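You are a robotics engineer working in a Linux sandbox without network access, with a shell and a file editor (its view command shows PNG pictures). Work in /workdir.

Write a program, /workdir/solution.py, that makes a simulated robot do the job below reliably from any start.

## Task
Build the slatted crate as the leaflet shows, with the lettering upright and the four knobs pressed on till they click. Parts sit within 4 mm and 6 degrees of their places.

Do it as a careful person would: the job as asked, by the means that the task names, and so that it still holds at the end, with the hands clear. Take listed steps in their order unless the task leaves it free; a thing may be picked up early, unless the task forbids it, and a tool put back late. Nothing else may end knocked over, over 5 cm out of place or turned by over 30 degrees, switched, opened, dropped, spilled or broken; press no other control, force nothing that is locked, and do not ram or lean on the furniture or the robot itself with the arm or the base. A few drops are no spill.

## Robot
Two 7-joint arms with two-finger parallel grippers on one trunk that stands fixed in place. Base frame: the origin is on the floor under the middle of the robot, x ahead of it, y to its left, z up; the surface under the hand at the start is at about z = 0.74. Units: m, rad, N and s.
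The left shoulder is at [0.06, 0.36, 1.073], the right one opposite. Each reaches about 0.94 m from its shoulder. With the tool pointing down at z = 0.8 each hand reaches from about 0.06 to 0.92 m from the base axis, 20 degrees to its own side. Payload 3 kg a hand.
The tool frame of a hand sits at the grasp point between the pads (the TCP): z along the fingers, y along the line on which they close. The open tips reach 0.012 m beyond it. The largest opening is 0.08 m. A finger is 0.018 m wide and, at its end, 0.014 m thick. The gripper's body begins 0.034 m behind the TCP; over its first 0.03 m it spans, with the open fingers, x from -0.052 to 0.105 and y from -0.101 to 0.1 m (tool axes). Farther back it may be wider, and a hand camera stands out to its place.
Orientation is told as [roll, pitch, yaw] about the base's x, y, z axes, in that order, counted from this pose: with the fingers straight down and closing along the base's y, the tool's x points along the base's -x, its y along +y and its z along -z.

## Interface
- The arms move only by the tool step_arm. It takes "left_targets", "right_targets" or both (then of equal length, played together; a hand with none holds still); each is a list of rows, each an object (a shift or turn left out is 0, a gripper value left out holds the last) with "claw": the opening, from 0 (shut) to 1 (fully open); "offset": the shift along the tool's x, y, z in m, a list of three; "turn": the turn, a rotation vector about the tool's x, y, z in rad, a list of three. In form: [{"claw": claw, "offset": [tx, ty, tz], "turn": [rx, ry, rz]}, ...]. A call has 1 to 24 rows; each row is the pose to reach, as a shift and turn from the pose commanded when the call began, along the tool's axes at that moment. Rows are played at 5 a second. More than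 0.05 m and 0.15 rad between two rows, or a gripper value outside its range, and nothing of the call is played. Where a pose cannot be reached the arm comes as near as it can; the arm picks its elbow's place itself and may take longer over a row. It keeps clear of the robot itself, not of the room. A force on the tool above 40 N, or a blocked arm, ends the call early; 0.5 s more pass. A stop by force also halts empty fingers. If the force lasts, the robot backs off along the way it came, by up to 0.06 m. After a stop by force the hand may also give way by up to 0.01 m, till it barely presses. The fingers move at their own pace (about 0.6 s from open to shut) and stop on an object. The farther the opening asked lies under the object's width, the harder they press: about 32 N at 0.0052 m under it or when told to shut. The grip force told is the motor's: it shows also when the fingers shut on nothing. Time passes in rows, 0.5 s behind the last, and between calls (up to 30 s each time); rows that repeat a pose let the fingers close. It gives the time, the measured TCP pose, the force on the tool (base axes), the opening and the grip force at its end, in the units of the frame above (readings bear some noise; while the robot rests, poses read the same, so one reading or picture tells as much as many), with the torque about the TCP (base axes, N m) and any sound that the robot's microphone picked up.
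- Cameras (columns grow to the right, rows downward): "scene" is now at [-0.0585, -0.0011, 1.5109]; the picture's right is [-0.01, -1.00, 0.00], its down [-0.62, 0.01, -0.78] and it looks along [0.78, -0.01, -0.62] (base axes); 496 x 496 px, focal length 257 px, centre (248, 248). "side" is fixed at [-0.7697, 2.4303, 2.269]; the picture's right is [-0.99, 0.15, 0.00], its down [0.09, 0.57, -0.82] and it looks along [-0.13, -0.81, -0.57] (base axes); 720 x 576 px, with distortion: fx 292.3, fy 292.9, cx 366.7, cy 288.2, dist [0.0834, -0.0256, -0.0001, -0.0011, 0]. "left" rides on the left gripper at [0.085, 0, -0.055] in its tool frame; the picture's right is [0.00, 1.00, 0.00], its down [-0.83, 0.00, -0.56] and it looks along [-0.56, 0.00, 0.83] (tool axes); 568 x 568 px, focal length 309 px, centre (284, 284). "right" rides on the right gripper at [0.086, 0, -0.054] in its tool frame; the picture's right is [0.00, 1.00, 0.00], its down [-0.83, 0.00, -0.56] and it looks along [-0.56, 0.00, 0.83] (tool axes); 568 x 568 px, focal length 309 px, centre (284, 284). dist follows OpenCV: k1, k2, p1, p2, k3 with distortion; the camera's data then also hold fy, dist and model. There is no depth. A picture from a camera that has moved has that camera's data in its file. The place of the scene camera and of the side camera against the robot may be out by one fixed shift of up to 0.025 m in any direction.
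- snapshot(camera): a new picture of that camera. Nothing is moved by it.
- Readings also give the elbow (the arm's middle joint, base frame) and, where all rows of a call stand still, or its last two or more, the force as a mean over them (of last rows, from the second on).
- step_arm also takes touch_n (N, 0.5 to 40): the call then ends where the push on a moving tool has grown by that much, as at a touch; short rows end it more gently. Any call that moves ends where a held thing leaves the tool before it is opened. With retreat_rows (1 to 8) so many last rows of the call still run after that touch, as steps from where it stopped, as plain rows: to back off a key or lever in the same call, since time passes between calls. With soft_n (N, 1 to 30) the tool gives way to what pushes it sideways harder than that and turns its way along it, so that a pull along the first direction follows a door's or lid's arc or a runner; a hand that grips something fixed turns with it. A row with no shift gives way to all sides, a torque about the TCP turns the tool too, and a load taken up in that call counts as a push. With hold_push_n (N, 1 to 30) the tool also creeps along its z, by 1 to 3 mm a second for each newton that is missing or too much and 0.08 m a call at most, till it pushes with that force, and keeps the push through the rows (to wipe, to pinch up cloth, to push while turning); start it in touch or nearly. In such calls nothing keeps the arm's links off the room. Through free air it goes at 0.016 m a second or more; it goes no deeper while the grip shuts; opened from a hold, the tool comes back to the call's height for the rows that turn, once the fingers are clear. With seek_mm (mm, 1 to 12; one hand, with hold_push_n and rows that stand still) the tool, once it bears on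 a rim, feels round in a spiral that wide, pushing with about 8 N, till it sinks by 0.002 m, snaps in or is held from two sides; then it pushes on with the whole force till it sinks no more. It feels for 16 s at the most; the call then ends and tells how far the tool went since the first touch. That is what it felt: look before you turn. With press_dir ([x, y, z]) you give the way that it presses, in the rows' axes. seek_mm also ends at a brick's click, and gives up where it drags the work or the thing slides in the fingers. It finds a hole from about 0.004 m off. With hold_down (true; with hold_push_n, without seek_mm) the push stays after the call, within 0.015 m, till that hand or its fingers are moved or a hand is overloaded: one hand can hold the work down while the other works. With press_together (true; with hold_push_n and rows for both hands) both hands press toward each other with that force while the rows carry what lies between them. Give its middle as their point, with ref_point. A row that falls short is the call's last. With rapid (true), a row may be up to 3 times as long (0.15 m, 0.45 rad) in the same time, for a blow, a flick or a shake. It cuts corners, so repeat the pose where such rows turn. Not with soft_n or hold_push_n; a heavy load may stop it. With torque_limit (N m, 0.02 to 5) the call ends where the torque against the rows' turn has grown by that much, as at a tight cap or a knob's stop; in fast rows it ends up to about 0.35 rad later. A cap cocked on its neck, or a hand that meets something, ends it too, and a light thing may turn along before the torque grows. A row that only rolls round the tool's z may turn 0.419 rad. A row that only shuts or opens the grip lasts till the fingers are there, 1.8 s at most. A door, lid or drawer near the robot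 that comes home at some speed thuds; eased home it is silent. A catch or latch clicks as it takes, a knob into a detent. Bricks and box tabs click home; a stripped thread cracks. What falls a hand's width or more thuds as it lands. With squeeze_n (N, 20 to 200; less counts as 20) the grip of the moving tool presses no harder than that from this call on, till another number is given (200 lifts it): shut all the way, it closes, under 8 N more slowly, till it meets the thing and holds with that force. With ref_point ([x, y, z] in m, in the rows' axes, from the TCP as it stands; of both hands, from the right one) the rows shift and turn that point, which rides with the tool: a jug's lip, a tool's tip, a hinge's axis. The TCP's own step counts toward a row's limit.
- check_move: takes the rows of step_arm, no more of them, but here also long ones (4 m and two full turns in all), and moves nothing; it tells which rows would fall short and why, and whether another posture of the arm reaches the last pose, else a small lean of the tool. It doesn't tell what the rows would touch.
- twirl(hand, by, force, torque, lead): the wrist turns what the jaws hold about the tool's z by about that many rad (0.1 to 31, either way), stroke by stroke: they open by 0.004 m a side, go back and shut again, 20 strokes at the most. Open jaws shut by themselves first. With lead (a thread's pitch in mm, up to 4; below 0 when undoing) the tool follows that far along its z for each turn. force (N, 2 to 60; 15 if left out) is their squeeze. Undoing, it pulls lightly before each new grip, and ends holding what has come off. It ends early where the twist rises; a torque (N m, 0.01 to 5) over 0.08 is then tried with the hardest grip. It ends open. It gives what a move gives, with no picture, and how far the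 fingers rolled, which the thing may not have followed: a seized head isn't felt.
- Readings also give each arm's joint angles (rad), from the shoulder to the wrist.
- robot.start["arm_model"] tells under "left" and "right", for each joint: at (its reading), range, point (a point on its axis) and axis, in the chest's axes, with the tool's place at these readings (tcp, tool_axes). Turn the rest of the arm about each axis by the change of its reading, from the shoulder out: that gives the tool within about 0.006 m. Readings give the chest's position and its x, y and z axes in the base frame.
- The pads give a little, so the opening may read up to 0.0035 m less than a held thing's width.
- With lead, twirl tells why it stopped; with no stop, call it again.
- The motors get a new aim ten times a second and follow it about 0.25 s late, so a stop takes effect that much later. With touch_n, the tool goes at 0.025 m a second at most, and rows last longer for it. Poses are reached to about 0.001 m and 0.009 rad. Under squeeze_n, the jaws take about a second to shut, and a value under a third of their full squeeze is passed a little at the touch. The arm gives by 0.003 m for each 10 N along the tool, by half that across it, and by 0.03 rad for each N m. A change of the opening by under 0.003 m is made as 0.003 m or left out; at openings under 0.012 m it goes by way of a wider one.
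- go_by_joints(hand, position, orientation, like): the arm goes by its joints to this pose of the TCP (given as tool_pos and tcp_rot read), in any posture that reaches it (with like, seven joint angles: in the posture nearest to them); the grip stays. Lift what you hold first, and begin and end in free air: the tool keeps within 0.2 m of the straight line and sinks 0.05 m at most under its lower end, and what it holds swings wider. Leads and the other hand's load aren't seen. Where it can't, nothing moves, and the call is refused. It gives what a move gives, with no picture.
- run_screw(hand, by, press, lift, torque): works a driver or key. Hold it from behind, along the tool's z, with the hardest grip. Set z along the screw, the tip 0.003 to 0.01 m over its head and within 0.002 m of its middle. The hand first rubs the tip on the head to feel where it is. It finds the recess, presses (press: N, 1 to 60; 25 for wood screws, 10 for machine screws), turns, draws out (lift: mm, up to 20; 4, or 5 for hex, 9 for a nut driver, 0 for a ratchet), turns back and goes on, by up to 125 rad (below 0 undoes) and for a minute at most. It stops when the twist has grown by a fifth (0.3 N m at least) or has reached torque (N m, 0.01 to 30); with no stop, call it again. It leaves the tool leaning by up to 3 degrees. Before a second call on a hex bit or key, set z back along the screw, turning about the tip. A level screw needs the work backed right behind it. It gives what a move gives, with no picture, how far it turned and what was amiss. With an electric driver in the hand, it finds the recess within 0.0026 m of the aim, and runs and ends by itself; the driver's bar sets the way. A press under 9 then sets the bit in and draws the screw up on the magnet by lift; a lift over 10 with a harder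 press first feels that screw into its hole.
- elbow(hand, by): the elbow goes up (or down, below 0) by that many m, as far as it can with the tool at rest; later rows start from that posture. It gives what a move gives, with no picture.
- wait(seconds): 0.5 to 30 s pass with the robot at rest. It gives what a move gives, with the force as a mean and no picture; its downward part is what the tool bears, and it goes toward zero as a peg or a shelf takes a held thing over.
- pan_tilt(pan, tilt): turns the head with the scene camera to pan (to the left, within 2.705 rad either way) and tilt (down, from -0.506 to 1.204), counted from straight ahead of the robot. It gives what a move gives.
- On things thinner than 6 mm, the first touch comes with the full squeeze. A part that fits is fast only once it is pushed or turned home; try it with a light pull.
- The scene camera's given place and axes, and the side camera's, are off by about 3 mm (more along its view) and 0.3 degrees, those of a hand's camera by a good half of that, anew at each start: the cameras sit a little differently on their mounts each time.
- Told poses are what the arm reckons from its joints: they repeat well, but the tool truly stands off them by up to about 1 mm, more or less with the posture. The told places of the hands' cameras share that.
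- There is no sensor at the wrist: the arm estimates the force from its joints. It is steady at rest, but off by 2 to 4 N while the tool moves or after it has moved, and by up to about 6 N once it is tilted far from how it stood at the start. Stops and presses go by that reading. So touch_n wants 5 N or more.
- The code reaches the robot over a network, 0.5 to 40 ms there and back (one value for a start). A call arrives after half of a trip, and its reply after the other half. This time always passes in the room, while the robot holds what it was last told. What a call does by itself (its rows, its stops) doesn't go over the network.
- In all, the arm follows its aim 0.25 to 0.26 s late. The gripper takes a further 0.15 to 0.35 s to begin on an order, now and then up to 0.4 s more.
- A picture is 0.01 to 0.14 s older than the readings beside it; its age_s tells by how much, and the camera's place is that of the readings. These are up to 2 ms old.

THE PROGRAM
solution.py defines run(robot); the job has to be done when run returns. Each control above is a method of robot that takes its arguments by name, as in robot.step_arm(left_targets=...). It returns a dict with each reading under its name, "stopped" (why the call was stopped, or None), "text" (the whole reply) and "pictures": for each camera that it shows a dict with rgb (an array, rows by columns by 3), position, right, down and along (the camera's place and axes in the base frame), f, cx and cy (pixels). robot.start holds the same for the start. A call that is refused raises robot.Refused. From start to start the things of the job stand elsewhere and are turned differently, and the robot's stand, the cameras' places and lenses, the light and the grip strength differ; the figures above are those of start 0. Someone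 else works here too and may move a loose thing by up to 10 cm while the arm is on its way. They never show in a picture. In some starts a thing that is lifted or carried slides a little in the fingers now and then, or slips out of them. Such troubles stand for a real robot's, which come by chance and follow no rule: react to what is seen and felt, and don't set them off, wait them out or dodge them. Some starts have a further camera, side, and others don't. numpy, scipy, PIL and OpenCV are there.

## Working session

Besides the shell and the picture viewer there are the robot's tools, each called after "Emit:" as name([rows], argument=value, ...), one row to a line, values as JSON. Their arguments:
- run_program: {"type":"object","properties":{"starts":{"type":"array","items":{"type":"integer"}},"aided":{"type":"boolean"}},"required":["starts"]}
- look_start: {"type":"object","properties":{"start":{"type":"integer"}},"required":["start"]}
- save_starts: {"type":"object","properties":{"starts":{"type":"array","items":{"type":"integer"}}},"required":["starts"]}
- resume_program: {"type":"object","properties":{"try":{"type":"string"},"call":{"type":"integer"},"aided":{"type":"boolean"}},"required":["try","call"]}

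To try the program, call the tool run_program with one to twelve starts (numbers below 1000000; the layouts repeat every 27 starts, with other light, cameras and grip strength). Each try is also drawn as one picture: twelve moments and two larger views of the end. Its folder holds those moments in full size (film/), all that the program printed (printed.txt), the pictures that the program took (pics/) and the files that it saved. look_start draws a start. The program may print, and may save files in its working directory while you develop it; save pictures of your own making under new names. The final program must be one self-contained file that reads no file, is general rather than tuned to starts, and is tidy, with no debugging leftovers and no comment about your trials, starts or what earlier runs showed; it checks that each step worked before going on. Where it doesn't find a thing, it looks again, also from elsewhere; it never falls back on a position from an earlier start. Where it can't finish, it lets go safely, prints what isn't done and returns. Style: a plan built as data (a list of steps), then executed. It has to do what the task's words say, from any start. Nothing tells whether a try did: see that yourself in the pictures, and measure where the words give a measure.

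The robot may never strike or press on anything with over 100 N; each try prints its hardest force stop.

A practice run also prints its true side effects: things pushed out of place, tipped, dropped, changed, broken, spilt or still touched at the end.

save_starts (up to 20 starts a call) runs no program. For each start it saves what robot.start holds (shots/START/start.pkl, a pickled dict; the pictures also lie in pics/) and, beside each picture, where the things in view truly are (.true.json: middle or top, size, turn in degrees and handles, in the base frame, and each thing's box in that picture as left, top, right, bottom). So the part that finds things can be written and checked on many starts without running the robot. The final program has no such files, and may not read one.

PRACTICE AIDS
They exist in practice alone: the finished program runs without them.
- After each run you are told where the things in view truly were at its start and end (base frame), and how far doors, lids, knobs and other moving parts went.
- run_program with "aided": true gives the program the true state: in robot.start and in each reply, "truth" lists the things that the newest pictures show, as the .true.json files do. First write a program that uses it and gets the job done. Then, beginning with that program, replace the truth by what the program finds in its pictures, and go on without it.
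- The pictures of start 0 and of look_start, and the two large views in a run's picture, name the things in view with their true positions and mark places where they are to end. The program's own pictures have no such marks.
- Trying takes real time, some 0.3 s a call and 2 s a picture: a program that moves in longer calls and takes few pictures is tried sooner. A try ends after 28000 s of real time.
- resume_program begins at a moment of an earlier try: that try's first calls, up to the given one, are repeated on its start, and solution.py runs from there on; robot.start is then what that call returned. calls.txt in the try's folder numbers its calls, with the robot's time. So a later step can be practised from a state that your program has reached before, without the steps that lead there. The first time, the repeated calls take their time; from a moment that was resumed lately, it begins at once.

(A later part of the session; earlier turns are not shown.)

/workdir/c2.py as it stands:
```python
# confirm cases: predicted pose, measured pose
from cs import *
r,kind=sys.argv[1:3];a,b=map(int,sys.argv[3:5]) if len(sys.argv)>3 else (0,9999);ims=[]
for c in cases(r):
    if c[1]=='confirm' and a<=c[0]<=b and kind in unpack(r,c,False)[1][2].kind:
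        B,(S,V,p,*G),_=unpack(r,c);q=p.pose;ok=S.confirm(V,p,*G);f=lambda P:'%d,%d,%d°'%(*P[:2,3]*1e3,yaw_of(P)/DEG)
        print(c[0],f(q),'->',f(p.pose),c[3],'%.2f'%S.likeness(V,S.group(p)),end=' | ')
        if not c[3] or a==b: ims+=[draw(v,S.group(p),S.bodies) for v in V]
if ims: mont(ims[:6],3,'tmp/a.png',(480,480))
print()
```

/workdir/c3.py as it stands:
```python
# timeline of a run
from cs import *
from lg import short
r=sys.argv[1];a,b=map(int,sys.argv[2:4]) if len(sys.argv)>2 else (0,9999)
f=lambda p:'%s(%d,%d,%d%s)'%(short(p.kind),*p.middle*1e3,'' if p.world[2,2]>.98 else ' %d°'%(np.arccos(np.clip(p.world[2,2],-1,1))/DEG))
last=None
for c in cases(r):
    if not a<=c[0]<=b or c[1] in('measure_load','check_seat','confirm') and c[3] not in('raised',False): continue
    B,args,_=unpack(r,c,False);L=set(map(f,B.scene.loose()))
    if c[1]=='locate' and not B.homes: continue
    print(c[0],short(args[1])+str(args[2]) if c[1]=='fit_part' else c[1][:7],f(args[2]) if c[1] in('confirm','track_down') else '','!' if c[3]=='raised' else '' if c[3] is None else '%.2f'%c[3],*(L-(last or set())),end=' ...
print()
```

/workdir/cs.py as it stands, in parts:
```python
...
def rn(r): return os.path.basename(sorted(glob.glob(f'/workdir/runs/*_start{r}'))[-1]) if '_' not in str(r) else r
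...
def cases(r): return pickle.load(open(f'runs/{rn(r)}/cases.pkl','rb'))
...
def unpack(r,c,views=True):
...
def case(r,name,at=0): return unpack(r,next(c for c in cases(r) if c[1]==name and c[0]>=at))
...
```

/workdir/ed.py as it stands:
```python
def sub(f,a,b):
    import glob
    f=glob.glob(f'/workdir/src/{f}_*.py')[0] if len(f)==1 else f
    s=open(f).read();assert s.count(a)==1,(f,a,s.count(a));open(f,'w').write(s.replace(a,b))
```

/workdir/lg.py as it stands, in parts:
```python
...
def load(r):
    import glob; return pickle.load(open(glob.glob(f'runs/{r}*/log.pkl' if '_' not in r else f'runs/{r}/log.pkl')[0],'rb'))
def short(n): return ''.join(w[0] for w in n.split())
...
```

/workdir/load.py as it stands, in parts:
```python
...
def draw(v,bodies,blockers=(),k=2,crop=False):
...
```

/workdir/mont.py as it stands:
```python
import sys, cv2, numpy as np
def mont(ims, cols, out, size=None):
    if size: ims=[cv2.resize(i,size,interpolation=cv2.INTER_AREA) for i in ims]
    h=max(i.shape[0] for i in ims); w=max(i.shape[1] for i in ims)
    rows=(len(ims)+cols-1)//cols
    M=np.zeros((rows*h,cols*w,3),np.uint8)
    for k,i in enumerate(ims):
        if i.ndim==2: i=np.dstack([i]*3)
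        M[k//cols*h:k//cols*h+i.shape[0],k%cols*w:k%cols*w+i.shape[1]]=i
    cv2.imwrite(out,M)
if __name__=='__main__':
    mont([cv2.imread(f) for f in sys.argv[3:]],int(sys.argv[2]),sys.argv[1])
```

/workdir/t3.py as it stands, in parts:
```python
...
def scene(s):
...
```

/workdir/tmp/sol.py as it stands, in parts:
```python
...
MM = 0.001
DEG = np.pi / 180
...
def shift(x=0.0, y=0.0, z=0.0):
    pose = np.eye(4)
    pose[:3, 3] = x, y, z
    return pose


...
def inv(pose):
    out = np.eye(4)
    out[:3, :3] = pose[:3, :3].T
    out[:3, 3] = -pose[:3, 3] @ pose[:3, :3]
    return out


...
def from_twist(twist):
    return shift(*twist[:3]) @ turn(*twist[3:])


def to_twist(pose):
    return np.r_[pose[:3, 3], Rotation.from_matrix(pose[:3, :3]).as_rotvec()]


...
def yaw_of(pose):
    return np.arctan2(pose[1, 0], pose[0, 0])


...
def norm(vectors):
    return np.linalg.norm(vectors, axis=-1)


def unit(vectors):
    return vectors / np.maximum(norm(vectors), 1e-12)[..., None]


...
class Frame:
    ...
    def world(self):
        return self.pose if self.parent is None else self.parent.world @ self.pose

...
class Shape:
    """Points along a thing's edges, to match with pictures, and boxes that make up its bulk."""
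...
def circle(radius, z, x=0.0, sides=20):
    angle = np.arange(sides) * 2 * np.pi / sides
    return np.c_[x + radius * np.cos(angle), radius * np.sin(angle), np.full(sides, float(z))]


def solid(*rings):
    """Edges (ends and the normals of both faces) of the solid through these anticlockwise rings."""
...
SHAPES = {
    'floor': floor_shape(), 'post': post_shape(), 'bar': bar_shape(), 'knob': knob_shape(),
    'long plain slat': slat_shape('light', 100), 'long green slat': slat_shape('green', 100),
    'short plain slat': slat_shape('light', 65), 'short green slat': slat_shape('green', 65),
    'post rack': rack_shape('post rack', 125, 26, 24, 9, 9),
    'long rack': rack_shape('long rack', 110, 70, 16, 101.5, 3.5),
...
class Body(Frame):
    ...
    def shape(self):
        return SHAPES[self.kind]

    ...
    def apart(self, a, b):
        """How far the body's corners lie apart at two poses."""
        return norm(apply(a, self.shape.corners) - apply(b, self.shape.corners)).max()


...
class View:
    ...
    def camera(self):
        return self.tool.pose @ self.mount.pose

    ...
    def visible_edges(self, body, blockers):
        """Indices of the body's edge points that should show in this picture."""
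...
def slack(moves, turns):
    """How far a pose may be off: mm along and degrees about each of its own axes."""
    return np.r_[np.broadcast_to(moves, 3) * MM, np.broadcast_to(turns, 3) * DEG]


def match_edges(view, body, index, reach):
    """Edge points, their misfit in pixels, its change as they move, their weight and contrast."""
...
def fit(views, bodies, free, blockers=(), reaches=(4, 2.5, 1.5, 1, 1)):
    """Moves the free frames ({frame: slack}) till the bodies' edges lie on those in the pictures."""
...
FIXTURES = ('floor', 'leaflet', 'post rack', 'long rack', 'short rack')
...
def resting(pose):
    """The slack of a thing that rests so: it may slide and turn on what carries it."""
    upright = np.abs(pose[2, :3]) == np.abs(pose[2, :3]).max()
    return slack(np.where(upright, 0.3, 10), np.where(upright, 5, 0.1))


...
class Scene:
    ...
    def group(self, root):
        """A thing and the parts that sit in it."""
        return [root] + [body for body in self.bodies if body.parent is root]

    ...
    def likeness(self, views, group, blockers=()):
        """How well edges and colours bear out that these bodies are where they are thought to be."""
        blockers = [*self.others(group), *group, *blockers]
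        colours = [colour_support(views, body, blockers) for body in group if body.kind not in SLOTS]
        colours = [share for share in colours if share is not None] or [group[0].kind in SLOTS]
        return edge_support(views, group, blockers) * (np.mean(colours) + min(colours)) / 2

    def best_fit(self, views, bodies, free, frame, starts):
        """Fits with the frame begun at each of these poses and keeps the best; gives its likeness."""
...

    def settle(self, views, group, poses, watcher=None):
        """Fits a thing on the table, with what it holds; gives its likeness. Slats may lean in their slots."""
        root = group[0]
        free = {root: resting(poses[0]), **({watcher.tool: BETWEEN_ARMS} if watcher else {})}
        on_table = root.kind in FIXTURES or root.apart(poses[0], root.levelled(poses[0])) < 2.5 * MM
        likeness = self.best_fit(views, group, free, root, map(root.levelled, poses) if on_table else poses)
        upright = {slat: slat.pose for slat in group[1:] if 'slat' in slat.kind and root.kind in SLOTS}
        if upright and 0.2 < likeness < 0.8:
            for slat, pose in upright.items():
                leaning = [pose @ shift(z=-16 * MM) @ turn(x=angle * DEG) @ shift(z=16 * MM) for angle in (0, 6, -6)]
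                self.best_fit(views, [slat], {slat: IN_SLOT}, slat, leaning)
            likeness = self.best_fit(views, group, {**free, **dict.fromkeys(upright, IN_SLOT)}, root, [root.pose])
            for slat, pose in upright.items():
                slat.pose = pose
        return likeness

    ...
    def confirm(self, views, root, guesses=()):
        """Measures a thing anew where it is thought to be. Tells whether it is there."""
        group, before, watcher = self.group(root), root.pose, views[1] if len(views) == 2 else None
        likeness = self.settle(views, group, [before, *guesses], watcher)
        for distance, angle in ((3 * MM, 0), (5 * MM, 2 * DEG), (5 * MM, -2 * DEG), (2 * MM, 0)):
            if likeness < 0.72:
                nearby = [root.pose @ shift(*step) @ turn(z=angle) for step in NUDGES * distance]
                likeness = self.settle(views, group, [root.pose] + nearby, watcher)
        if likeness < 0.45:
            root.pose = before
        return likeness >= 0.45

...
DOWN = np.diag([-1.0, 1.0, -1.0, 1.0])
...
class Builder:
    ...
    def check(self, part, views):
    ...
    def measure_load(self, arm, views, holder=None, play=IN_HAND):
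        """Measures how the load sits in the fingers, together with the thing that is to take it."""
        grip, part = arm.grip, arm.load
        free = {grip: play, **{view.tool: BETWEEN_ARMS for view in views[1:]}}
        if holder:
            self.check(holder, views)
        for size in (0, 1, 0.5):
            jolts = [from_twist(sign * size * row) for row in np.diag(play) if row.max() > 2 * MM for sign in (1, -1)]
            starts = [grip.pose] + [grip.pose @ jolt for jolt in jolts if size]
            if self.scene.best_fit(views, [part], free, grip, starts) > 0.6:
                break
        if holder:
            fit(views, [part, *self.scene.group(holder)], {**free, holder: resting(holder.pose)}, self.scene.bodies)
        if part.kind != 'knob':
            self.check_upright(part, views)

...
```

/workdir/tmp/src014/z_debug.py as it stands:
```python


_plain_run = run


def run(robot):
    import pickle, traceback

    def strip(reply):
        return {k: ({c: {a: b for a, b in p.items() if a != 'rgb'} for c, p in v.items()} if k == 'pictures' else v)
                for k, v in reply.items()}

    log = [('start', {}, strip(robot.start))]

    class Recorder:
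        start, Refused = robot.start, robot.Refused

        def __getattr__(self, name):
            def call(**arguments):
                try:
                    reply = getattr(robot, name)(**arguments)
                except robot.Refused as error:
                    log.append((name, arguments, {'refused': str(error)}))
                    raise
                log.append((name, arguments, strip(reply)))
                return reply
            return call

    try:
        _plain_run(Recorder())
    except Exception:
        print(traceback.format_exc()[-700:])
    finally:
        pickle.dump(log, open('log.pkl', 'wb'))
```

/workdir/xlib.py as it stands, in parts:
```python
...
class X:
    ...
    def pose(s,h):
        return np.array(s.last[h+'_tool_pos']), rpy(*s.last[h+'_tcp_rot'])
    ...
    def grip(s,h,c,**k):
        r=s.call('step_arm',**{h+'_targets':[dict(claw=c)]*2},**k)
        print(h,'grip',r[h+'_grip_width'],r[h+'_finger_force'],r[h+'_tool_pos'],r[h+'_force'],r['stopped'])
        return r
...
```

View /workdir/tmp/a.png

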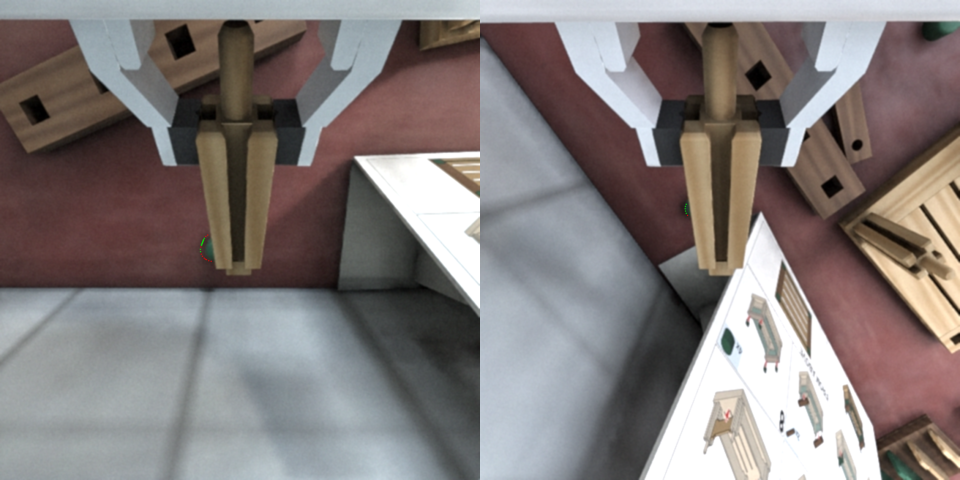

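```bash
cd /workdir && cat lg.py; cat runs/*_start74/printed.txt | head; python c2.py 74 'post rack' 0 120; cat runs/*_start73/printed.txt | head; python c3.py 73
```

```text
import pickle,sys,numpy as np
np.set_printoptions(precision=1,suppress=True,linewidth=200)
def load(r):
    import glob; return pickle.load(open(glob.glob(f'runs/{r}*/log.pkl' if '_' not in r else f'runs/{r}/log.pkl')[0],'rb'))
def short(n): return ''.join(w[0] for w in n.split())
if __name__=='__main__':
    L=load(sys.argv[1]);a,b=int(sys.argv[2]),int(sys.argv[3]);prev={}
    for i,(n,k,r) in enumerate(L):
        T=r.get('truth',[]);cur={(short(t['name']),tuple(t['centre']),t['yaw'],t['tilt']) for t in T}
        ch=[c for c in cur if c not in prev]; prev.update({c:1 for c in cur})
        if not a<=i<=b: continue
        if n=='snapshot': print(i,'snap',k['camera']);continue
        if 'refused' in r: print(i,r);continue
        h='left' if 'left_targets' in k else 'right'
        print(i,'%.0f'%r['t'],h[0],len(k.get(h+'_targets',[])),k.get('touch_n',''),np.array(r[h+'_tool_pos'])*1e3,'F',np.round(r[h+'_force']),'w%.1f'%(r[h+'_grip_width']*1e3),(r['stopped'] or '')[:int(sys.argv[4]) if len(sys.argv)>4 else 25],*['%s%s%d/%d'%(c[0],[round(x*1e3) for x in c[1]],c[2],c[3]) for c in ch[:3]],*[f'{x}={r[x]}' for x in r if 'sound' in x])
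fit post 1: the post rack did not follow the hand
push far parts into the open: the knob is not where it was
fit knob 3: the knob is not where it was
fit knob 3: the knob is not where it was
fit knob 4: no knob is within reach
fit knob 4: no knob is within reach
fit knob 4: no knob is within reach
fit knob 4: no knob is within reach
fit knob 4: no knob is within reach
fit knob 4: no knob is within reach
34 796,-264,90° -> 795,-264,89° True 0.78 | 41 772,-264,89° -> 772,-264,89° False 0.35 | 45 777,-263,98° -> 777,-264,98° True 0.60 | 74 777,-264,98° -> 777,-263,99° True 0.55 | 92 777,-263,99° -> 777,-263,99° True 0.68 | 110 777,-263,99° -> 777,-263,99° True 0.80 | 
fit bar 2: the bar does not go into its place
fit bar 2: the bar does not go into its place
The crate is built.
18 make_ro   k(618,-172,750) k(716,-344,750) b(616,-323,745) k(640,-66,750) b(892,-230,746) k(728,-281,750) | 31 p1   k(549,-223,750) | 49 make_ro   | 62 p2   | 79 p3   | 97 p4   | 114 lps1   | 132 lps2   | 151 sps1   | 180 sps2   | 200 lgs1   | 218 lgs2   | 236 sgs1   | 255 sgs2   | 285 b1   | 302 b2  ! | 394 recover   | 396 b2  ! | 429 recover   | 431 b2   | 452 k1   | 468 k2   | 485 k3   | 502 k4   | 539 finish   | 
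```

View /workdir/tmp/a.png

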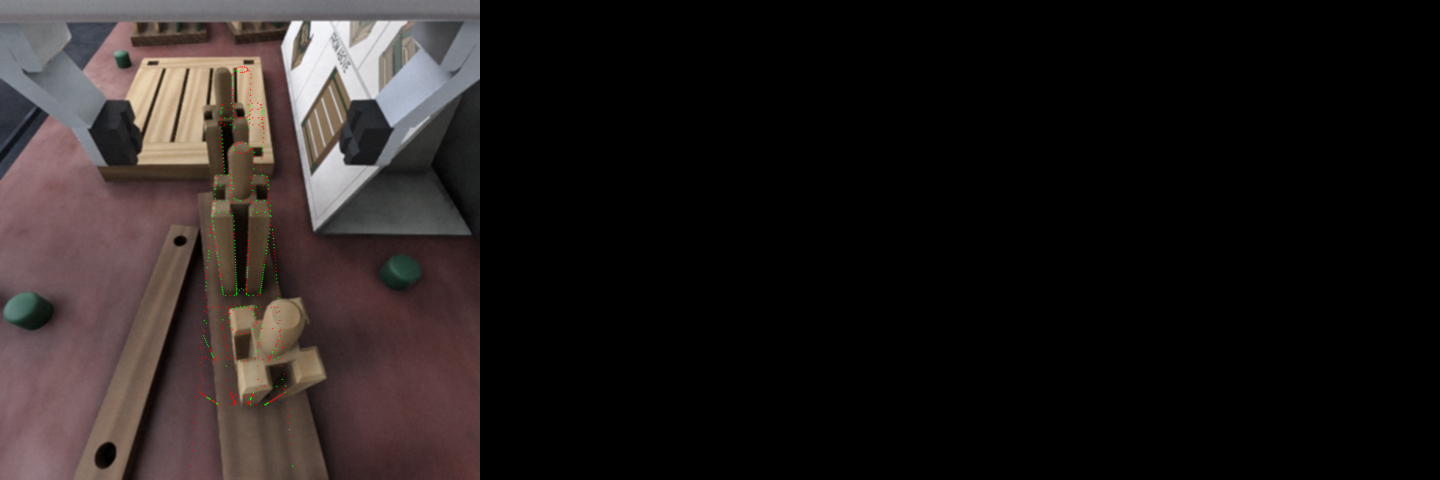

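```bash
cd /workdir && python lg.py $(basename runs/*_start73) 345 452 | grep -v snap | cut -c1-110
```

```text
345 752 r 5 7 [ 871.  -258.3  758. ] F [-0. -1. -1.] w43.5 
346 754 r 3  [ 870.6 -258.2  759.5] F [-0. -1. -0.] w25.2 
347 756 r 6  [ 869.7 -258.7  784.1] F [-0. -0. -2.] w25.2 
348 759 r 14  [ 765.2 -388.   772. ] F [-1.  1. -1.] w25.2 
350 760 r 2  [ 764.9 -388.4  765.5] F [ 0. -0. -1.] w25.2 
351 761 r 3 7 [ 765.7 -388.   758.6] F [ 0.  1. -1.] w25.2 
352 763 r 3  [ 765.8 -387.7  758.8] F [ 0.  1. -0.] w44.1 
353 764 r 3  [ 765.6 -387.8  778.2] F [ 0.  0. -1.] w44.1 
354 765 r 2  [ 765.1 -387.6  786.5] F [-0.  0. -2.] w44.1 
355 770 r 24  [ 816.6 -418.4  790. ] F [-0. -0. -2.] w44.1 
356 772 r 8  [ 825.  -423.1  790.7] F [-0. -0.  1.] w44.1 
358 774 r 3  [ 826.6 -423.6  769.5] F [-0.  1.  0.] w44.1 
359 775 r 5 7 [ 826.7 -424.1  753.3] F [-0.  1.  0.] w44.1 
360 777 r 3  [ 826.6 -424.1  753.3] F [-0.  1.  0.] w24.9 
361 778 r 6  [ 827.1 -424.1  781.3] F [ 0. -0. -1.] w24.9 
362 784 r 24  [613.4  99.  903.8] F [-2. -1. -0.] w24.9 
363 785 r 3  [615.3  99.  902.6] F [-2. -1. -1.] w24.9 
364 789 l 17  [ 565.6  284.8 1002.4] F [1. 1. 1.] w80.0 
367 797 r 2  [616.   98.6 896.6] F [-1. -1. -0.] w24.9 
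368 799 r 10 7 [616.2  99.1 890.2] F [ 0. -0. -0.] w24.9 stopped in row 5 (right h
369 800 r 3  [614.7  98.5 902. ] F [ 0.  0. -1.] w24.9 
372 808 r 2  [614.5  98.7 896.8] F [-1. -0. -0.] w24.9 
373 810 r 10 7 [615.1  98.8 890.2] F [-1. -1.  0.] w24.9 stopped in row 4 (right h
374 811 r 3  [614.8  98.8 902.9] F [-1. -1. -0.] w24.9 
377 819 r 2  [613.3  98.8 896.8] F [-0.  0.  1.] w24.9 
378 821 r 10 7 [614.   99.3 890.1] F [ 0. -0.  1.] w24.9 stopped in row 5 (right h
379 822 r 3  [613.4  98.  902.8] F [ 1.  1. -1.] w24.9 
382 830 r 2  [616.9  98.3 896.3] F [-1.  1. -1.] w24.9 
383 832 r 10 7 [617.1  98.6 890.2] F [ 0.  0. -1.] w24.9 stopped in row 5 (right h
384 833 r 3  [616.8  99.  902.4] F [ 0.  0. -0.] w24.9 
387 841 r 2  [615.6  97.1 896.5] F [-0.  0. -1.] w24.9 
388 843 r 10 7 [615.8  97.  890.1] F [-1.  1.  1.] w24.9 stopped in row 5 (right h
389 844 r 3  [615.   97.  901.9] F [-0.  0.  0.] w24.9 
392 852 r 2  [615.   99.8 896. ] F [ 1.  0. -1.] w24.9 
393 854 r 9 7 [615.3 100.5 890. ] F [ 1. -0. -0.] w24.9 stopped in row 4 (right h
394 855 r 3  [614.7  99.7 901.5] F [ 1. -1. -0.] w24.9 
395 856 l 2  [ 565.6  284.7 1002.4] F [1. 2. 2.] w80.0 
396 857 r 2  [614.7  99.6 902.6] F [ 1. -1. -0.] w24.9 
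397 861 l 17  [ 659.3  500.3 1020.1] F [-1. -0.  0.] w80.0 
398 863 r 7  [614.8  99.3 902.2] F [ 0. -0.  1.] w24.9 
399 867 l 17  [ 565.4  284.5 1001.8] F [1. 2. 2.] w80.0 
402 874 r 2  [615.8  98.  896.5] F [ 0. -0.  0.] w24.9 
403 876 r 10 7 [615.7  97.7 890. ] F [ 0. -1.  1.] w24.9 stopped in row 5 (right h
404 877 r 3  [615.3  98.9 902. ] F [-1.  0. -2.] w24.9 
407 886 r 2  [614.6  98.9 896.4] F [-1.  0. -1.] w24.9 
408 887 r 10 7 [614.9  99.4 889.8] F [ 0.  0. -0.] w24.9 stopped in row 4 (right h
409 888 r 3  [614.3  99.  902.3] F [-0. -0. -1.] w24.9 
412 897 r 2  [614.   98.  896.1] F [ 1. -0.  0.] w24.9 
413 898 r 9 7 [614.3  99.2 890. ] F [ 0. -1.  0.] w24.9 stopped in row 4 (right h
414 899 r 3  [613.3  98.2 902.4] F [ 0. -0. -1.] w24.9 
417 908 r 2  [616.8  98.4 896. ] F [ 0. -0.  0.] w24.9 
418 909 r 9 7 [617.6  99.5 889.6] F [ 0. -1. -1.] w24.9 stopped in row 4 (right h
419 910 r 3  [616.7  98.7 902.4] F [-1. -0. -2.] w24.9 
422 919 r 2  [615.4  96.7 895.6] F [ 0.  0. -1.] w24.9 
423 920 r 9 7 [615.4  97.2 889.8] F [ 0. -1. -0.] w24.9 stopped in row 4 (right h
424 921 r 3  [615.5  97.3 902. ] F [-1. -1. -1.] w24.9 
427 930 r 2  [614.5 100.8 896.3] F [-1. -1. -2.] w24.9 
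428 931 r 10 7 [615.  101.1 889.7] F [-1. -1. -0.] w24.9 stopped in row 4 (right h
429 932 r 3  [615.3  99.4 901.8] F [-0. -0. -0.] w24.9 
430 933 l 2  [ 565.4  284.4 1001.9] F [0. 0. 2.] w80.0 
431 934 r 2  [615.1  99.7 902.8] F [-0. -0. -0.] w24.9 
432 938 l 17  [ 659.3  500.7 1021. ] F [ 0. -0. -0.] w80.0 
433 940 r 7  [614.6  99.1 902.4] F [-0.  0. -0.] w24.9 
434 944 l 17  [ 565.3  284.  1002.3] F [-0.  1.  2.] w80.0 
437 952 r 2  [614.4  98.9 896.3] F [-1.  0.  1.] w24.9 
438 954 r 10 7 [615.7  99.8 889.6] F [0. 0. 1.] w24.9 stopped in row 5 (right h
439 955 r 3  [614.1  97.9 902.2] F [-0. -0.  0.] w24.9 
442 964 r 2  [606.3  98.5 895.6] F [ 0. -1. -0.] w24.9 
443 965 r 9 7 [607.8  98.9 889.6] F [ 1. -0.  0.] w24.9 stopped in row 4 (right h
444 966 r 3  [605.3  97.8 901.5] F [ 0. -1.  0.] w24.9 
447 974 r 2  [604.5  97.6 896.6] F [ 0. -2.  0.] w24.9 
448 977 r 10 7 [605.3  98.6 866. ] F [-1. -0.  6.] w24.9 
449 979 r 3  [605.2  98.6 865.9] F [0. 0. 2.] w44.1 
450 980 r 3  [605.   98.6 887.2] F [ 1.  0. -0.] w44.1 
```

```bash
cd /workdir && cat > c4.py <<'E'
# measure_load cases
from cs import *
r=sys.argv[1];ims=[]
for at in map(int,sys.argv[2:]):
    B,(b,arm,V,*A),kw=case(r,'measure_load',at)
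    g0=to_twist(arm.grip.pose);B.measure_load(arm,V,*A,**kw);g=to_twist(arm.grip.pose);f=lambda g:np.r_[g[:3]/MM,g[3:]/DEG].round(1)
    print(at,f(g0),f(g),'L%.2f'%B.scene.likeness(V,[arm.load]),A and (A[0].pose[:2,3]/MM,yaw_of(A[0].pose)/DEG,'%.2f'%B.scene.likeness(V,B.scene.group(A[0]))), f(to_twist(arm.grasp.held@DOWN)))
    ims+=[draw(v,[arm.load]+(B.scene.group(A[0]) if A else []),B.scene.bodies) for v in V]
mont(ims,2,'tmp/a.png',(640,640))
E
python c4.py 73 366 446
```

```text
366 [-0.3  0.   0.1  0.  -0.   0. ] [-0.1  0.1  0.1 -0.1 -0.1 -0.2] L0.62 (array([623.9,  -9. ]), np.float64(94.38129269669334), '0.71') [  0.    0.    7.5   0.    0.  180. ]
446 [-8.5  0.  -0.4 -0.4 -0.3 -0.2] [-8.2  0.  -0.4 -0.5 -0.2 -0.1] L0.69 (array([623.7,  -8.5]), np.float64(94.61500881140809), '0.66') [  0.    0.    7.5   0.    0.  180. ]
```

View /workdir/tmp/a.png

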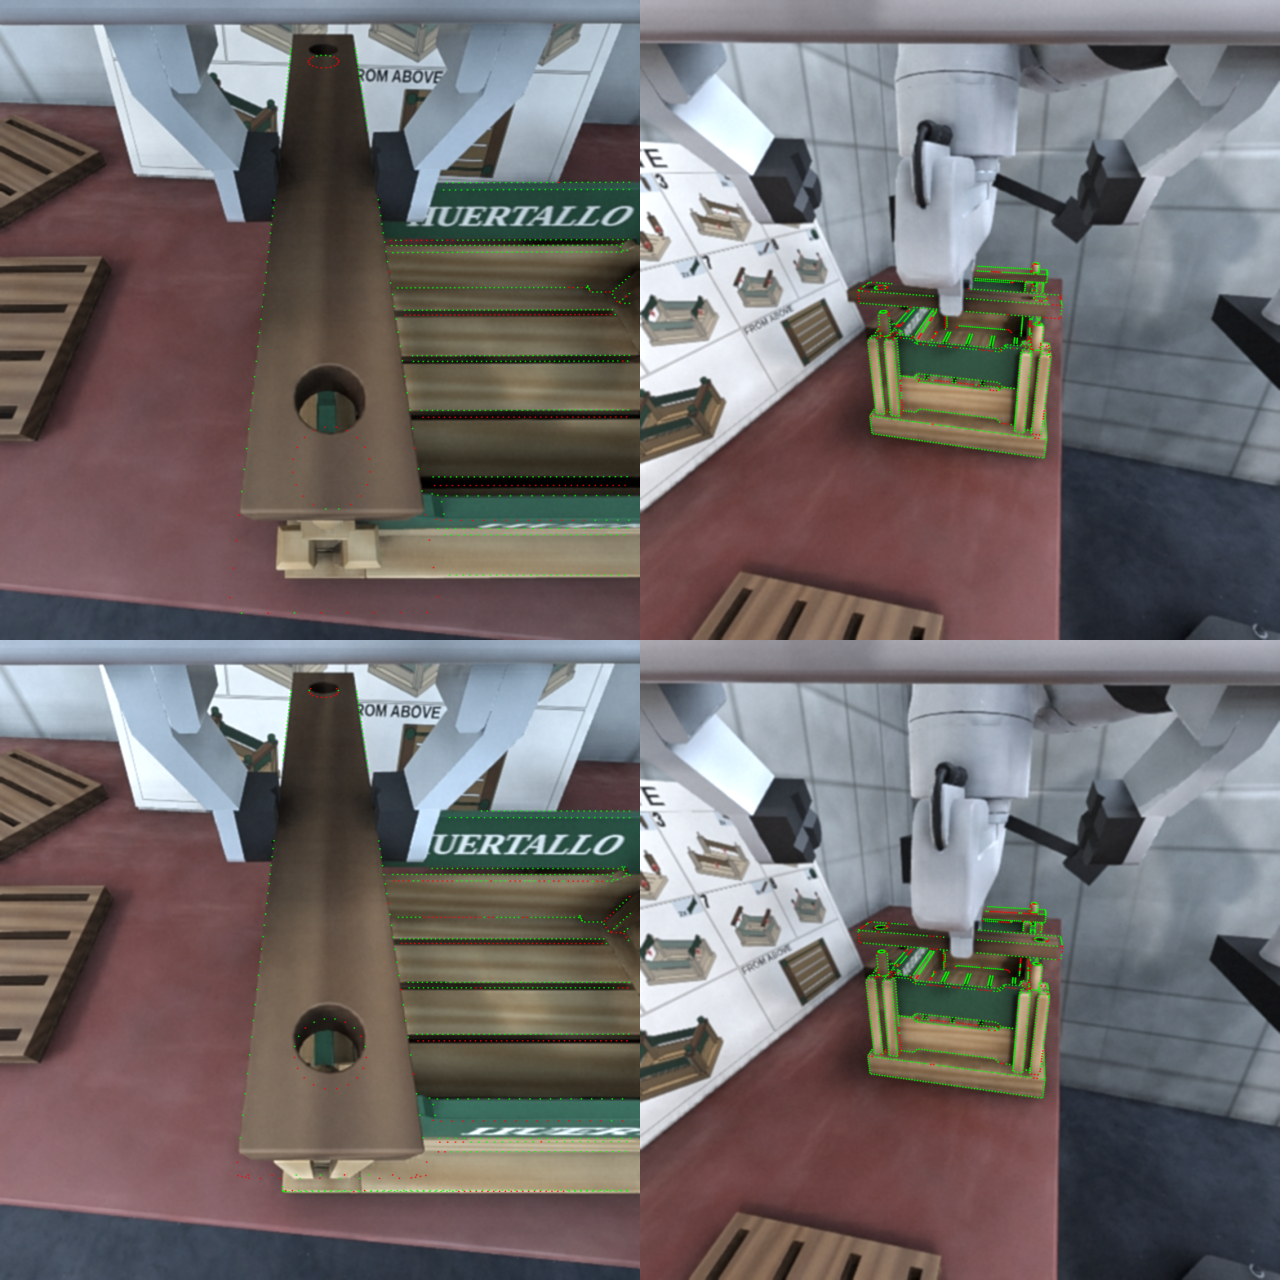

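```bash
cd /workdir && cp -r src tmp/src018 && python - <<'E'
from ed import sub
sub('c','''    def settle(self, views, group, poses, watcher=None):''','''    def fit_lengthwise(self, views, part, free, frame):
        """Tries the part at places along its length, of which its long edges tell nothing; gives its likeness."""
        axis = (inv(frame.world) @ part.world)[:3, np.argmax(part.shape.high)]
        steps = np.arange(-21, 22, 3) * MM
        starts = [frame.pose @ shift(*axis * step) for step in steps[np.abs(steps) < part.shape.high.max() / 3]]
        return self.best_fit(views, [part], free, frame, starts)

    def settle(self, views, group, poses, watcher=None):''')
sub('c','''        if likeness < 0.45:
            root.pose = before''','''        if root.kind not in FIXTURES:
            likeness = self.fit_lengthwise(views, root, {root: resting(root.pose)}, root)
        if likeness < 0.45:
            root.pose = before''')
sub('f','''        for size in (0, 1, 0.5):
            jolts = [from_twist(sign * size * row) for row in np.diag(play) if row.max() > 2 * MM for sign in (1, -1)]
            starts = [grip.pose] + [grip.pose @ jolt for jolt in jolts if size]
            if self.scene.best_fit(views, [part], free, grip, starts) > 0.6:
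                break
''','''        for size in (0.5, 1, 2, 0.25):
            jolts = [from_twist(sign * size * row) for row in np.diag(play) if row.max() > 2 * MM for sign in (1, -1)]
            self.scene.best_fit(views, [part], free, grip, [grip.pose] + [grip.pose @ jolt for jolt in jolts])
            if self.scene.fit_lengthwise(views, part, free, grip) > 0.7:
                break
''')
E
cat > c5.py <<'E'
# capture range of measure_load
from cs import *
from lg import short
rng=np.random.default_rng(1);f=lambda g:np.r_[g[[0,2]]/MM,g[4]/DEG].round(1)
for r in sys.argv[1:]:
  last=None
  for c in cases(r):
    if c[1]!='measure_load': continue
    B,(b,arm,V,*A),kw=unpack(r,c,False)
    key=(arm.load.kind,len(V),tuple(arm.tool.pose[:2,3].round(1)))
    if key==last: continue
    last=key
    B,(b,arm,V,*A),kw=unpack(r,c);g0=arm.grip.pose;t=time.time()
    if A: B.check(A[0],V)
    t1=time.time();B.measure_load(arm,V);t2=time.time();g=arm.grip.pose;L=B.scene.likeness(V,[arm.load]);bad=[]
    for i in range(3):
        tw=rng.uniform(-1,1,6)*[.014,0,.006,0,10*DEG,0];arm.grip.pose=g@from_twist(tw);B.measure_load(arm,V)
        e=arm.load.apart(g@arm.load.pose,arm.grip.pose@arm.load.pose)
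        if e>.001: bad.append('%s e%.1f L%.2f'%(f(tw),e/MM,B.scene.likeness(V,[arm.load])))
    print(r,c[0],short(arm.load.kind),len(V),f(to_twist(inv(g0)@g)),'L%.2f t%.1f+%.1f'%(L,t1-t,t2-t1),*bad,flush=True)
E
python load.py; export OMP_NUM_THREADS=1 OPENBLAS_NUM_THREADS=1 KEEP=1; python c5.py 73 > tmp/o1 & python c5.py 50 > tmp/o2; wait; cat tmp/o1 tmp/o2
```

```text
73 27 k 1 [-2.4  2.5  0.7] L0.96 t0.0+0.1
73 43 p 2 [-0.2  0.3  0.1] L0.86 t0.1+0.6
73 73 p 2 [ 0.  -0.2 -0. ] L0.89 t0.1+0.6
73 91 p 2 [-0.5 -0.   0.1] L0.92 t0.1+0.7
73 108 p 2 [ 0.3 -0.2 -0. ] L0.87 t0.1+0.7
73 125 lps 2 [-0.2 -1.   0.2] L0.78 t0.2+0.5
73 144 lps 2 [ 0.2 -0.7  0.2] L0.90 t0.2+0.5 [13.9 -2.9 -4.8] e3.6 L0.82
73 173 sps 2 [-1.  -0.5  0. ] L0.80 t0.2+0.4 [-10.9  -2.6  -3.7] e1.6 L0.82 [13.2  3.5  1.9] e1.2 L0.81 [ 5.3 -5.1 -5.7] e2.3 L0.84
73 193 sps 2 [-0.7  1.  -0.2] L0.90 t0.2+0.4
73 212 lgs 2 [-0.2 -0.4 -0.1] L0.87 t0.2+0.6
73 230 lgs 2 [2.8 1.2 0.1] L0.88 t0.3+0.6
73 249 sgs 2 [ 0.6 -0.7  0.1] L0.91 t3.2+0.4
73 279 sgs 2 [ 0.  -0.7  0.1] L0.89 t0.3+0.4
73 296 b 2 [ 0.2  0.3 -0.1] L0.84 t0.3+0.6
73 349 b 1 [10.5  4.4  0.5] L0.89 t0.0+0.2
73 366 b 2 [-10.6   0.   -0.1] L0.87 t6.8+0.7
73 463 k 2 [-1.6  1.4  2.9] L0.81 t7.7+0.2
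73 480 k 2 [-2.8  1.5  1.9] L0.81 t0.4+0.2 [-12.2  -3.5   9.7] e10.5 L0.43
73 497 k 2 [-2.3  1.9  3. ] L0.86 t0.3+0.2
73 514 k 2 [-1.6  1.1 -1.3] L0.78 t7.3+0.2 [-8.5 -0.1 -0.4] e1.4 L0.79 [-8.  -2.7  0.3] e3.9 L0.73 [-9.1 -1.5 -0. ] e9.6 L0.63
50 26 b 1 [-0.8  0.2 -0.1] L0.46 t0.0+1.0
50 39 k 1 [-2.7  2.3  2.7] L0.96 t0.0+0.1
50 51 k 1 [-3.7  2.1  2.1] L0.92 t0.0+0.1 [-9.9  2.2 -6.2] e14.3 L0.63
50 66 p 2 [ 0.3 -0.2 -0.2] L0.87 t0.1+0.6 [-8.6  4.3  7.5] e2.3 L0.84 [-6.3  1.7  6.7] e1.3 L0.84 [-8.   3.7 -7. ] e1.8 L0.86
50 96 p 2 [ 0.  -0.2 -0.1] L0.87 t0.1+0.6 [11.1  1.1  3.5] e2.0 L0.85
50 114 p 2 [-0.2  0.1  0. ] L0.91 t0.1+0.7 [-11.   -1.4   3.1] e3.0 L0.87 [10.3  3.7  0.9] e3.1 L0.87
50 132 p 2 [-0.3  0.3 -0.1] L0.91 t0.1+0.7 [13.9 -2.9 -4.8] e1.1 L0.88 [ 5.5 -1.5  3.3] e1.1 L0.89
50 150 lps 2 [ 0.2 -1.3  0.3] L0.91 t0.2+0.5
50 169 lps 2 [-0.1 -1.2  0.6] L0.94 t0.2+0.5 [13.  -2.5 -7.5] e35.7 L0.72
50 199 sps 2 [-1.3  0.7 -0.3] L0.91 t0.2+0.4 [-8.4  3.1  2.8] e1.2 L0.88 [-3.3 -5.8  9.4] e4.1 L0.76
50 219 sps 2 [-2.5 -1.   0.1] L0.90 t0.2+0.4 [14.   4.2  6.1] e4.0 L0.81
50 238 lgs 2 [-0.2  0.8  0.1] L0.92 t0.2+0.5
50 256 lgs 2 [ 0.2 -0.3  0.1] L0.88 t0.3+0.5 [-13.1   2.1  -6.8] e1.9 L0.92 [-9.7 -4.3 -4.5] e3.4 L0.87 [-12.7  -3.7  -1. ] e2.9 L0.88
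50 275 sgs 2 [-0.9 -0.3 -0. ] L0.90 t0.2+0.4 [-10.7  -4.9  -4.8] e3.7 L0.72
50 306 sgs 2 [ 1.2 -0.9  0.1] L0.88 t0.3+0.5
50 346 b 2 [-0.   0.3 -0.1] L0.78 t6.3+0.6
50 364 b 2 [-0.4 -0.3 -0.1] L0.85 t6.9+0.6 [ 4.8 -4.  -8.7] e1.6 L0.82 [ 4.1 -1.8 -8.7] e3.9 L0.79
50 382 k 2 [-2.8  1.   5. ] L0.81 t8.1+0.2 [13.1  4.  -2.3] e11.5 L0.46 [ 3.4 -1.2  3. ] e1.0 L0.80 [-12.2  -3.5   9.7] e14.7 L0.42
50 399 k 2 [-2.5  1.4  1.9] L0.82 t0.4+0.2 [ 6.9  3.7 -6.4] e6.0 L0.66
50 416 k 2 [-3.4  2.   1.6] L0.86 t0.4+0.2 [-9.1 -1.5 -0. ] e13.2 L0.51
50 433 k 2 [-3.1  2.   0.6] L0.78 t7.5+0.2 [-8.3  0.5 -7.5] e1.3 L0.75
```

```bash
cd /workdir && python - <<'E'
from ed import sub
sub('f','''        for size in (0.5, 1, 2, 0.25):''','''        for size in (1, 0.5, 0.25, 2, 1, 0.5, 0.25):''')
sub('f','''free, grip) > 0.7:''','''free, grip) > 0.7 and size == 0.25:''')
E
python c2.py 50 knob; sed -i "s/mont(ims,2,'tmp\/a.png',(640,640))/mont(ims,3,'tmp\/a.png',(480,480))/; s/,B.scene.bodies) for v in V\]/,B.scene.bodies,3,arm.load.kind=='knob') for v in V]/; s/(B.scene.group(A\[0\]) if A else \[\])/(B.scene.group(A[0]) if A and arm.load.kind!='knob' else [])/" c4.py; python c4.py 50 26 416
```

```text
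33 596,-98,0° -> 596,-98,1° True 0.62 | 45 672,-4,0° -> 671,-5,-1° True 0.66 | 374 597,-203,-30° -> 595,-206,-27° True 0.69 | 391 597,-353,-30° -> 596,-355,-31° True 0.68 | 408 546,-256,0° -> 545,-256,2° True 0.69 | 425 643,-120,0° -> 643,-119,0° True 0.62 | 
26 [-0.1  0.   0.   0.  -0.1  0. ] [-0.9 -0.2  0.3  0.1 -0.2 -0.1] L0.46 [] [-70.    0.   10.5   0.  -18.    0. ]
416 [ 0.5  0.   0.1  0.  -0.1  0. ] [-2.9 -0.3  2.   0.   1.7  0. ] L0.86 (array([629.7,  60.4]), np.float64(101.70052329016666), '0.78') [ 0.  0.  5.  0.  0. 30.]
```

View /workdir/tmp/a.png

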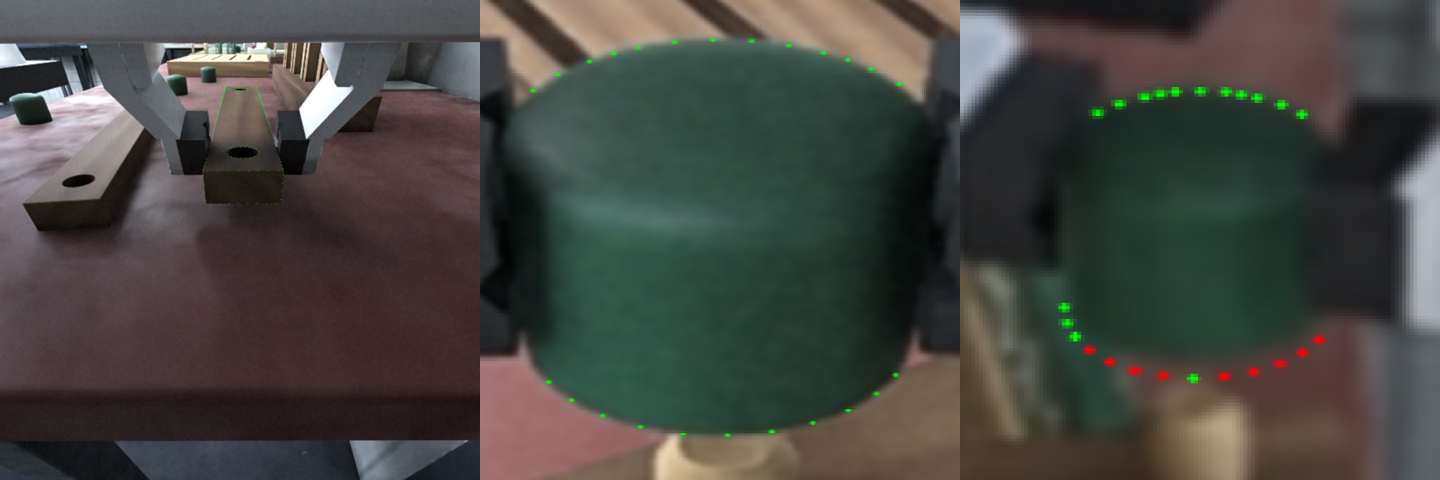

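```bash
cd /workdir && cat > c6.py <<'E'
from cs import *
C=[];M=[]
for r in ('50','73','72','51','46'):
    if not os.path.exists(f'runs/{rn(r)}/cases.pkl'): continue
    for c in cases(r):
        try: B,a,kw=unpack(r,c,False)
        except Exception: break
        if c[1]=='confirm' and a[2].kind=='knob' and c[3] is not False: C.append(unpack(r,c))
        if c[1]=='measure_load' and a[1].load.kind=='knob': M.append(unpack(r,c));print(r,c[0],end=', ')
print(len(C),len(M));ims=[]
rows=[]
for B,(S,V,p,*G),_ in C:
    S.confirm(V,p);v=V[0];i=v.visible_edges(p,S.bodies);P,m,ch,w,c=match_edges(v,p,i,2)
    out=unit(p.shape.normal_a+p.shape.normal_b)[i]@p.world[:3,:3].T
    mm=m/norm(ch)*np.sign((ch*out).sum(1))/MM
    far=((v.camera[:3,3]-p.middle)[:2]*(P-p.middle)[:,:2]).sum(1)<0
    rows+=[(round(z/MM,1) if abs(s)<1e-6 else 0,f,x) for z,s,f,x,cc in zip(p.shape.points[i,2],p.shape.steps[i,2],far,mm,c) if cc>.03]
    ims.append(draw(v,[p],S.bodies,5,True))
rows=np.array(rows)
for z,f in sorted({(a,b) for a,b,_ in rows}):
    x=rows[(rows[:,0]==z)&(rows[:,1]==f),2];print(z,f,len(x),np.percentile(x,[25,50,75]))
mont(ims[:8],4,'tmp/a.png',(360,360));pickle.dump((C,M),open('tmp/kn.pkl','wb'))
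E
python c6.py
```

```text
50 39, 50 51, 50 382, 50 399, 50 416, 50 433, 73 27, 73 463, 73 480, 73 497, 73 514, 73 519, 73 524, 73 529, 73 534, 72 330, 72 347, 72 364, 72 383, 51 443, 51 460, 51 477, 51 494, 46 43, 46 787, 46 804, 46 821, 46 838, 25 28
-10.5 0.0 305 [-0.8 -0.4 -0. ]
0.0 0.0 432 [-0.1  0.   0.1]
0.0 1.0 54 [-0.5 -0.3 -0.1]
8.0 0.0 30 [-0.3 -0.2 -0. ]
8.0 1.0 80 [-0.4 -0.2 -0.1]
9.1 1.0 244 [-0.8 -0.2 -0. ]
10.1 1.0 12 [-0.9 -0.7 -0. ]
```

View /workdir/tmp/a.png

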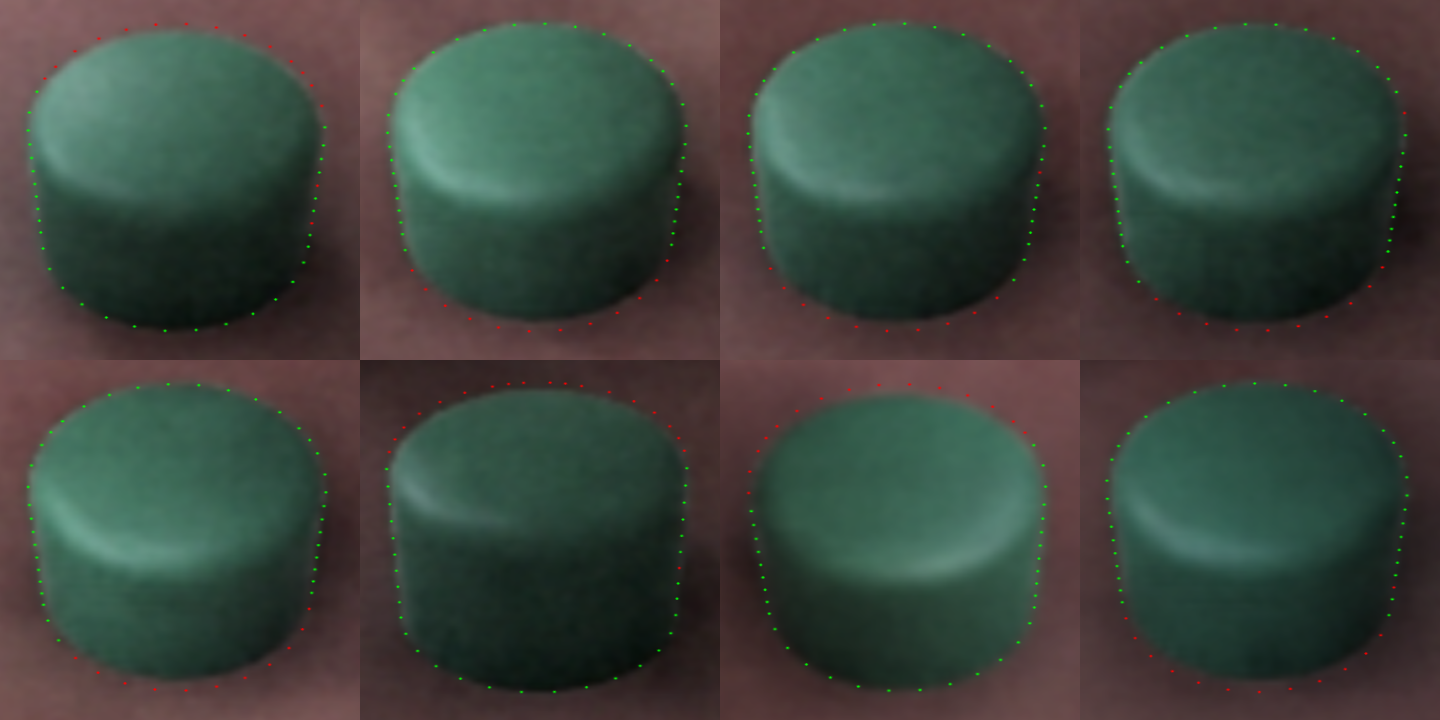

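```bash
cd /workdir && grep -h -A12 '"name": "knob' shots/0/pics/*.true.json | tr -d ' \n' | cut -c1-300; echo; cat > c7.py <<'E'
from cs import *
C,M=pickle.load(open('tmp/kn.pkl','rb'))
def shape(R,top,rt,rb):
    prof=[(R-rb,-10.5),(R-rb*.293,-10.5+rb*.293),(R,-10.5+rb)] if rb else [(R,-10.5)]
    prof+=[(R,top-rt),(R-rt*.293,top-rt*.293),(R-rt,top)]
    e=solid(*[circle(r,z,sides=28) for r,z in prof])
    return Shape('green',e,[(-10,10,-5,5,-10,9),(-5,5,-10,10,-10,9)],2.0)
def res(V,p,S):
    o=[]
    for v in V:
        i=v.visible_edges(p,S.bodies)
        if len(i):
            P,m,ch,w,c=match_edges(v,p,i,1.5);o+=list(np.minimum(abs(m[c>.03]),1.5))
    return np.mean(o)
def ev(*a):
    SHAPES['knob']=shape(*a);r1=[];r2=[];G=[]
    for B,(S,V,p,*_),_ in C:
        q=p.pose;fit(V,[p],{p:resting(q)},S.bodies);r1.append(res(V,p,S));p.pose=q
    for B,(b,arm,V,*A),kw in M[:10]+M[15:]:
        q=arm.grip.pose;fit(V,[arm.load],{arm.grip:slack((8,.5,8),(.4,1,.4))},B.scene.bodies);r2.append(res(V,arm.load,B.scene));G.append(to_twist(inv(q)@arm.grip.pose)[[0,2]]/MM);arm.grip.pose=q
    return np.mean(r1),np.mean(r2),np.median(G,0),np.std(G,0)
out=[]
for a in itertools.product((11.9,),(9.0,9.5,10,10.5),(1.5,2.2,3),(0,1,2)):
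    out.append((ev(*a),a))
for e,a in sorted(out,key=lambda o:o[0][0]+o[0][1])[:10]: print(a,'%.3f %.3f'%e[:2],*e[2:])
E
python c7.py
```

```text
(11.9, 9.0, 1.5, 0) nan 0.538 [-1.2  0.3] [0.7 0.4]
(11.9, 9.0, 1.5, 1) nan 0.572 [-0.4  0.1] [0.8 0.4]
(11.9, 9.0, 1.5, 2) nan 0.718 [ 0.7 -0.3] [0.9 0.6]
(11.9, 9.0, 2.2, 0) nan 0.512 [-0.8  0. ] [0.7 0.3]
(11.9, 9.0, 2.2, 1) nan 0.610 [ 0.1 -0.3] [0.8 0.3]
(11.9, 9.0, 2.2, 2) nan 0.744 [ 0.8 -0.5] [1.  0.6]
(11.9, 9.0, 3, 0) nan 0.526 [-0.2 -0.5] [0.8 0.3]
(11.9, 9.0, 3, 1) nan 0.666 [ 0.5 -0.6] [1.  0.6]
(11.9, 9.0, 3, 2) nan 0.653 [ 0.4 -0.2] [1.3 0.9]
(11.9, 9.5, 1.5, 0) nan 0.615 [-2.1  1.2] [0.9 0.6]
numpy/_core/fromnumeric.py:3860: RuntimeWarning: Mean of empty slice.
  return _methods._mean(a, axis=axis, dtype=dtype,
numpy/_core/_methods.py:144: RuntimeWarning: invalid value encountered in scalar divide
  ret = ret.dtype.type(ret / rcount)
```

```bash
cd /workdir && sed -i 's/return np.mean(o)/return np.mean(o) if o else 0.5/; s/(11.9,),(9.0,9.5,10,10.5),(1.5,2.2,3),(0,1,2)/(11.9,12),(9.0,9.5,10,10.5),(2.2,3,3.7,4.5),(0,1)/' c7.py && python c7.py; python - <<'E'
import json,glob
for f in glob.glob('/workdir/shots/0/**/*.true.json',recursive=True)[:1]:
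    d=json.load(open(f));d=d if isinstance(d,list) else list(d.values())[0]
    print([t for t in d if 'knob' in str(t)])
E
```

```text
(12, 9.5, 2.2, 1) 0.426 0.525 [-0.9  0.6] [0.6 0.3]
(11.9, 9.5, 2.2, 1) 0.435 0.530 [-0.6  0.4] [0.7 0.3]
(12, 9.0, 2.2, 0) 0.441 0.525 [-1.   0.2] [0.7 0.3]
(11.9, 9.0, 2.2, 0) 0.457 0.512 [-0.8  0. ] [0.7 0.3]
(12, 10, 3, 1) 0.455 0.520 [-1.   0.7] [0.7 0.3]
(12, 9.0, 2.2, 1) 0.420 0.559 [-0.  -0.2] [0.7 0.3]
(12, 9.5, 3, 1) 0.456 0.530 [-0.2 -0. ] [0.7 0.3]
(12, 9.0, 3, 0) 0.491 0.501 [-0.4 -0.3] [0.7 0.3]
(12, 10, 3.7, 1) 0.481 0.520 [-0.4  0.3] [0.7 0.3]
(12, 9.5, 3, 0) 0.482 0.527 [-1.2  0.3] [0.6 0.3]Traceback (most recent call last):
  File "<stdin>", line 4, in <module>
TypeError: 'float' object is not iterable
```

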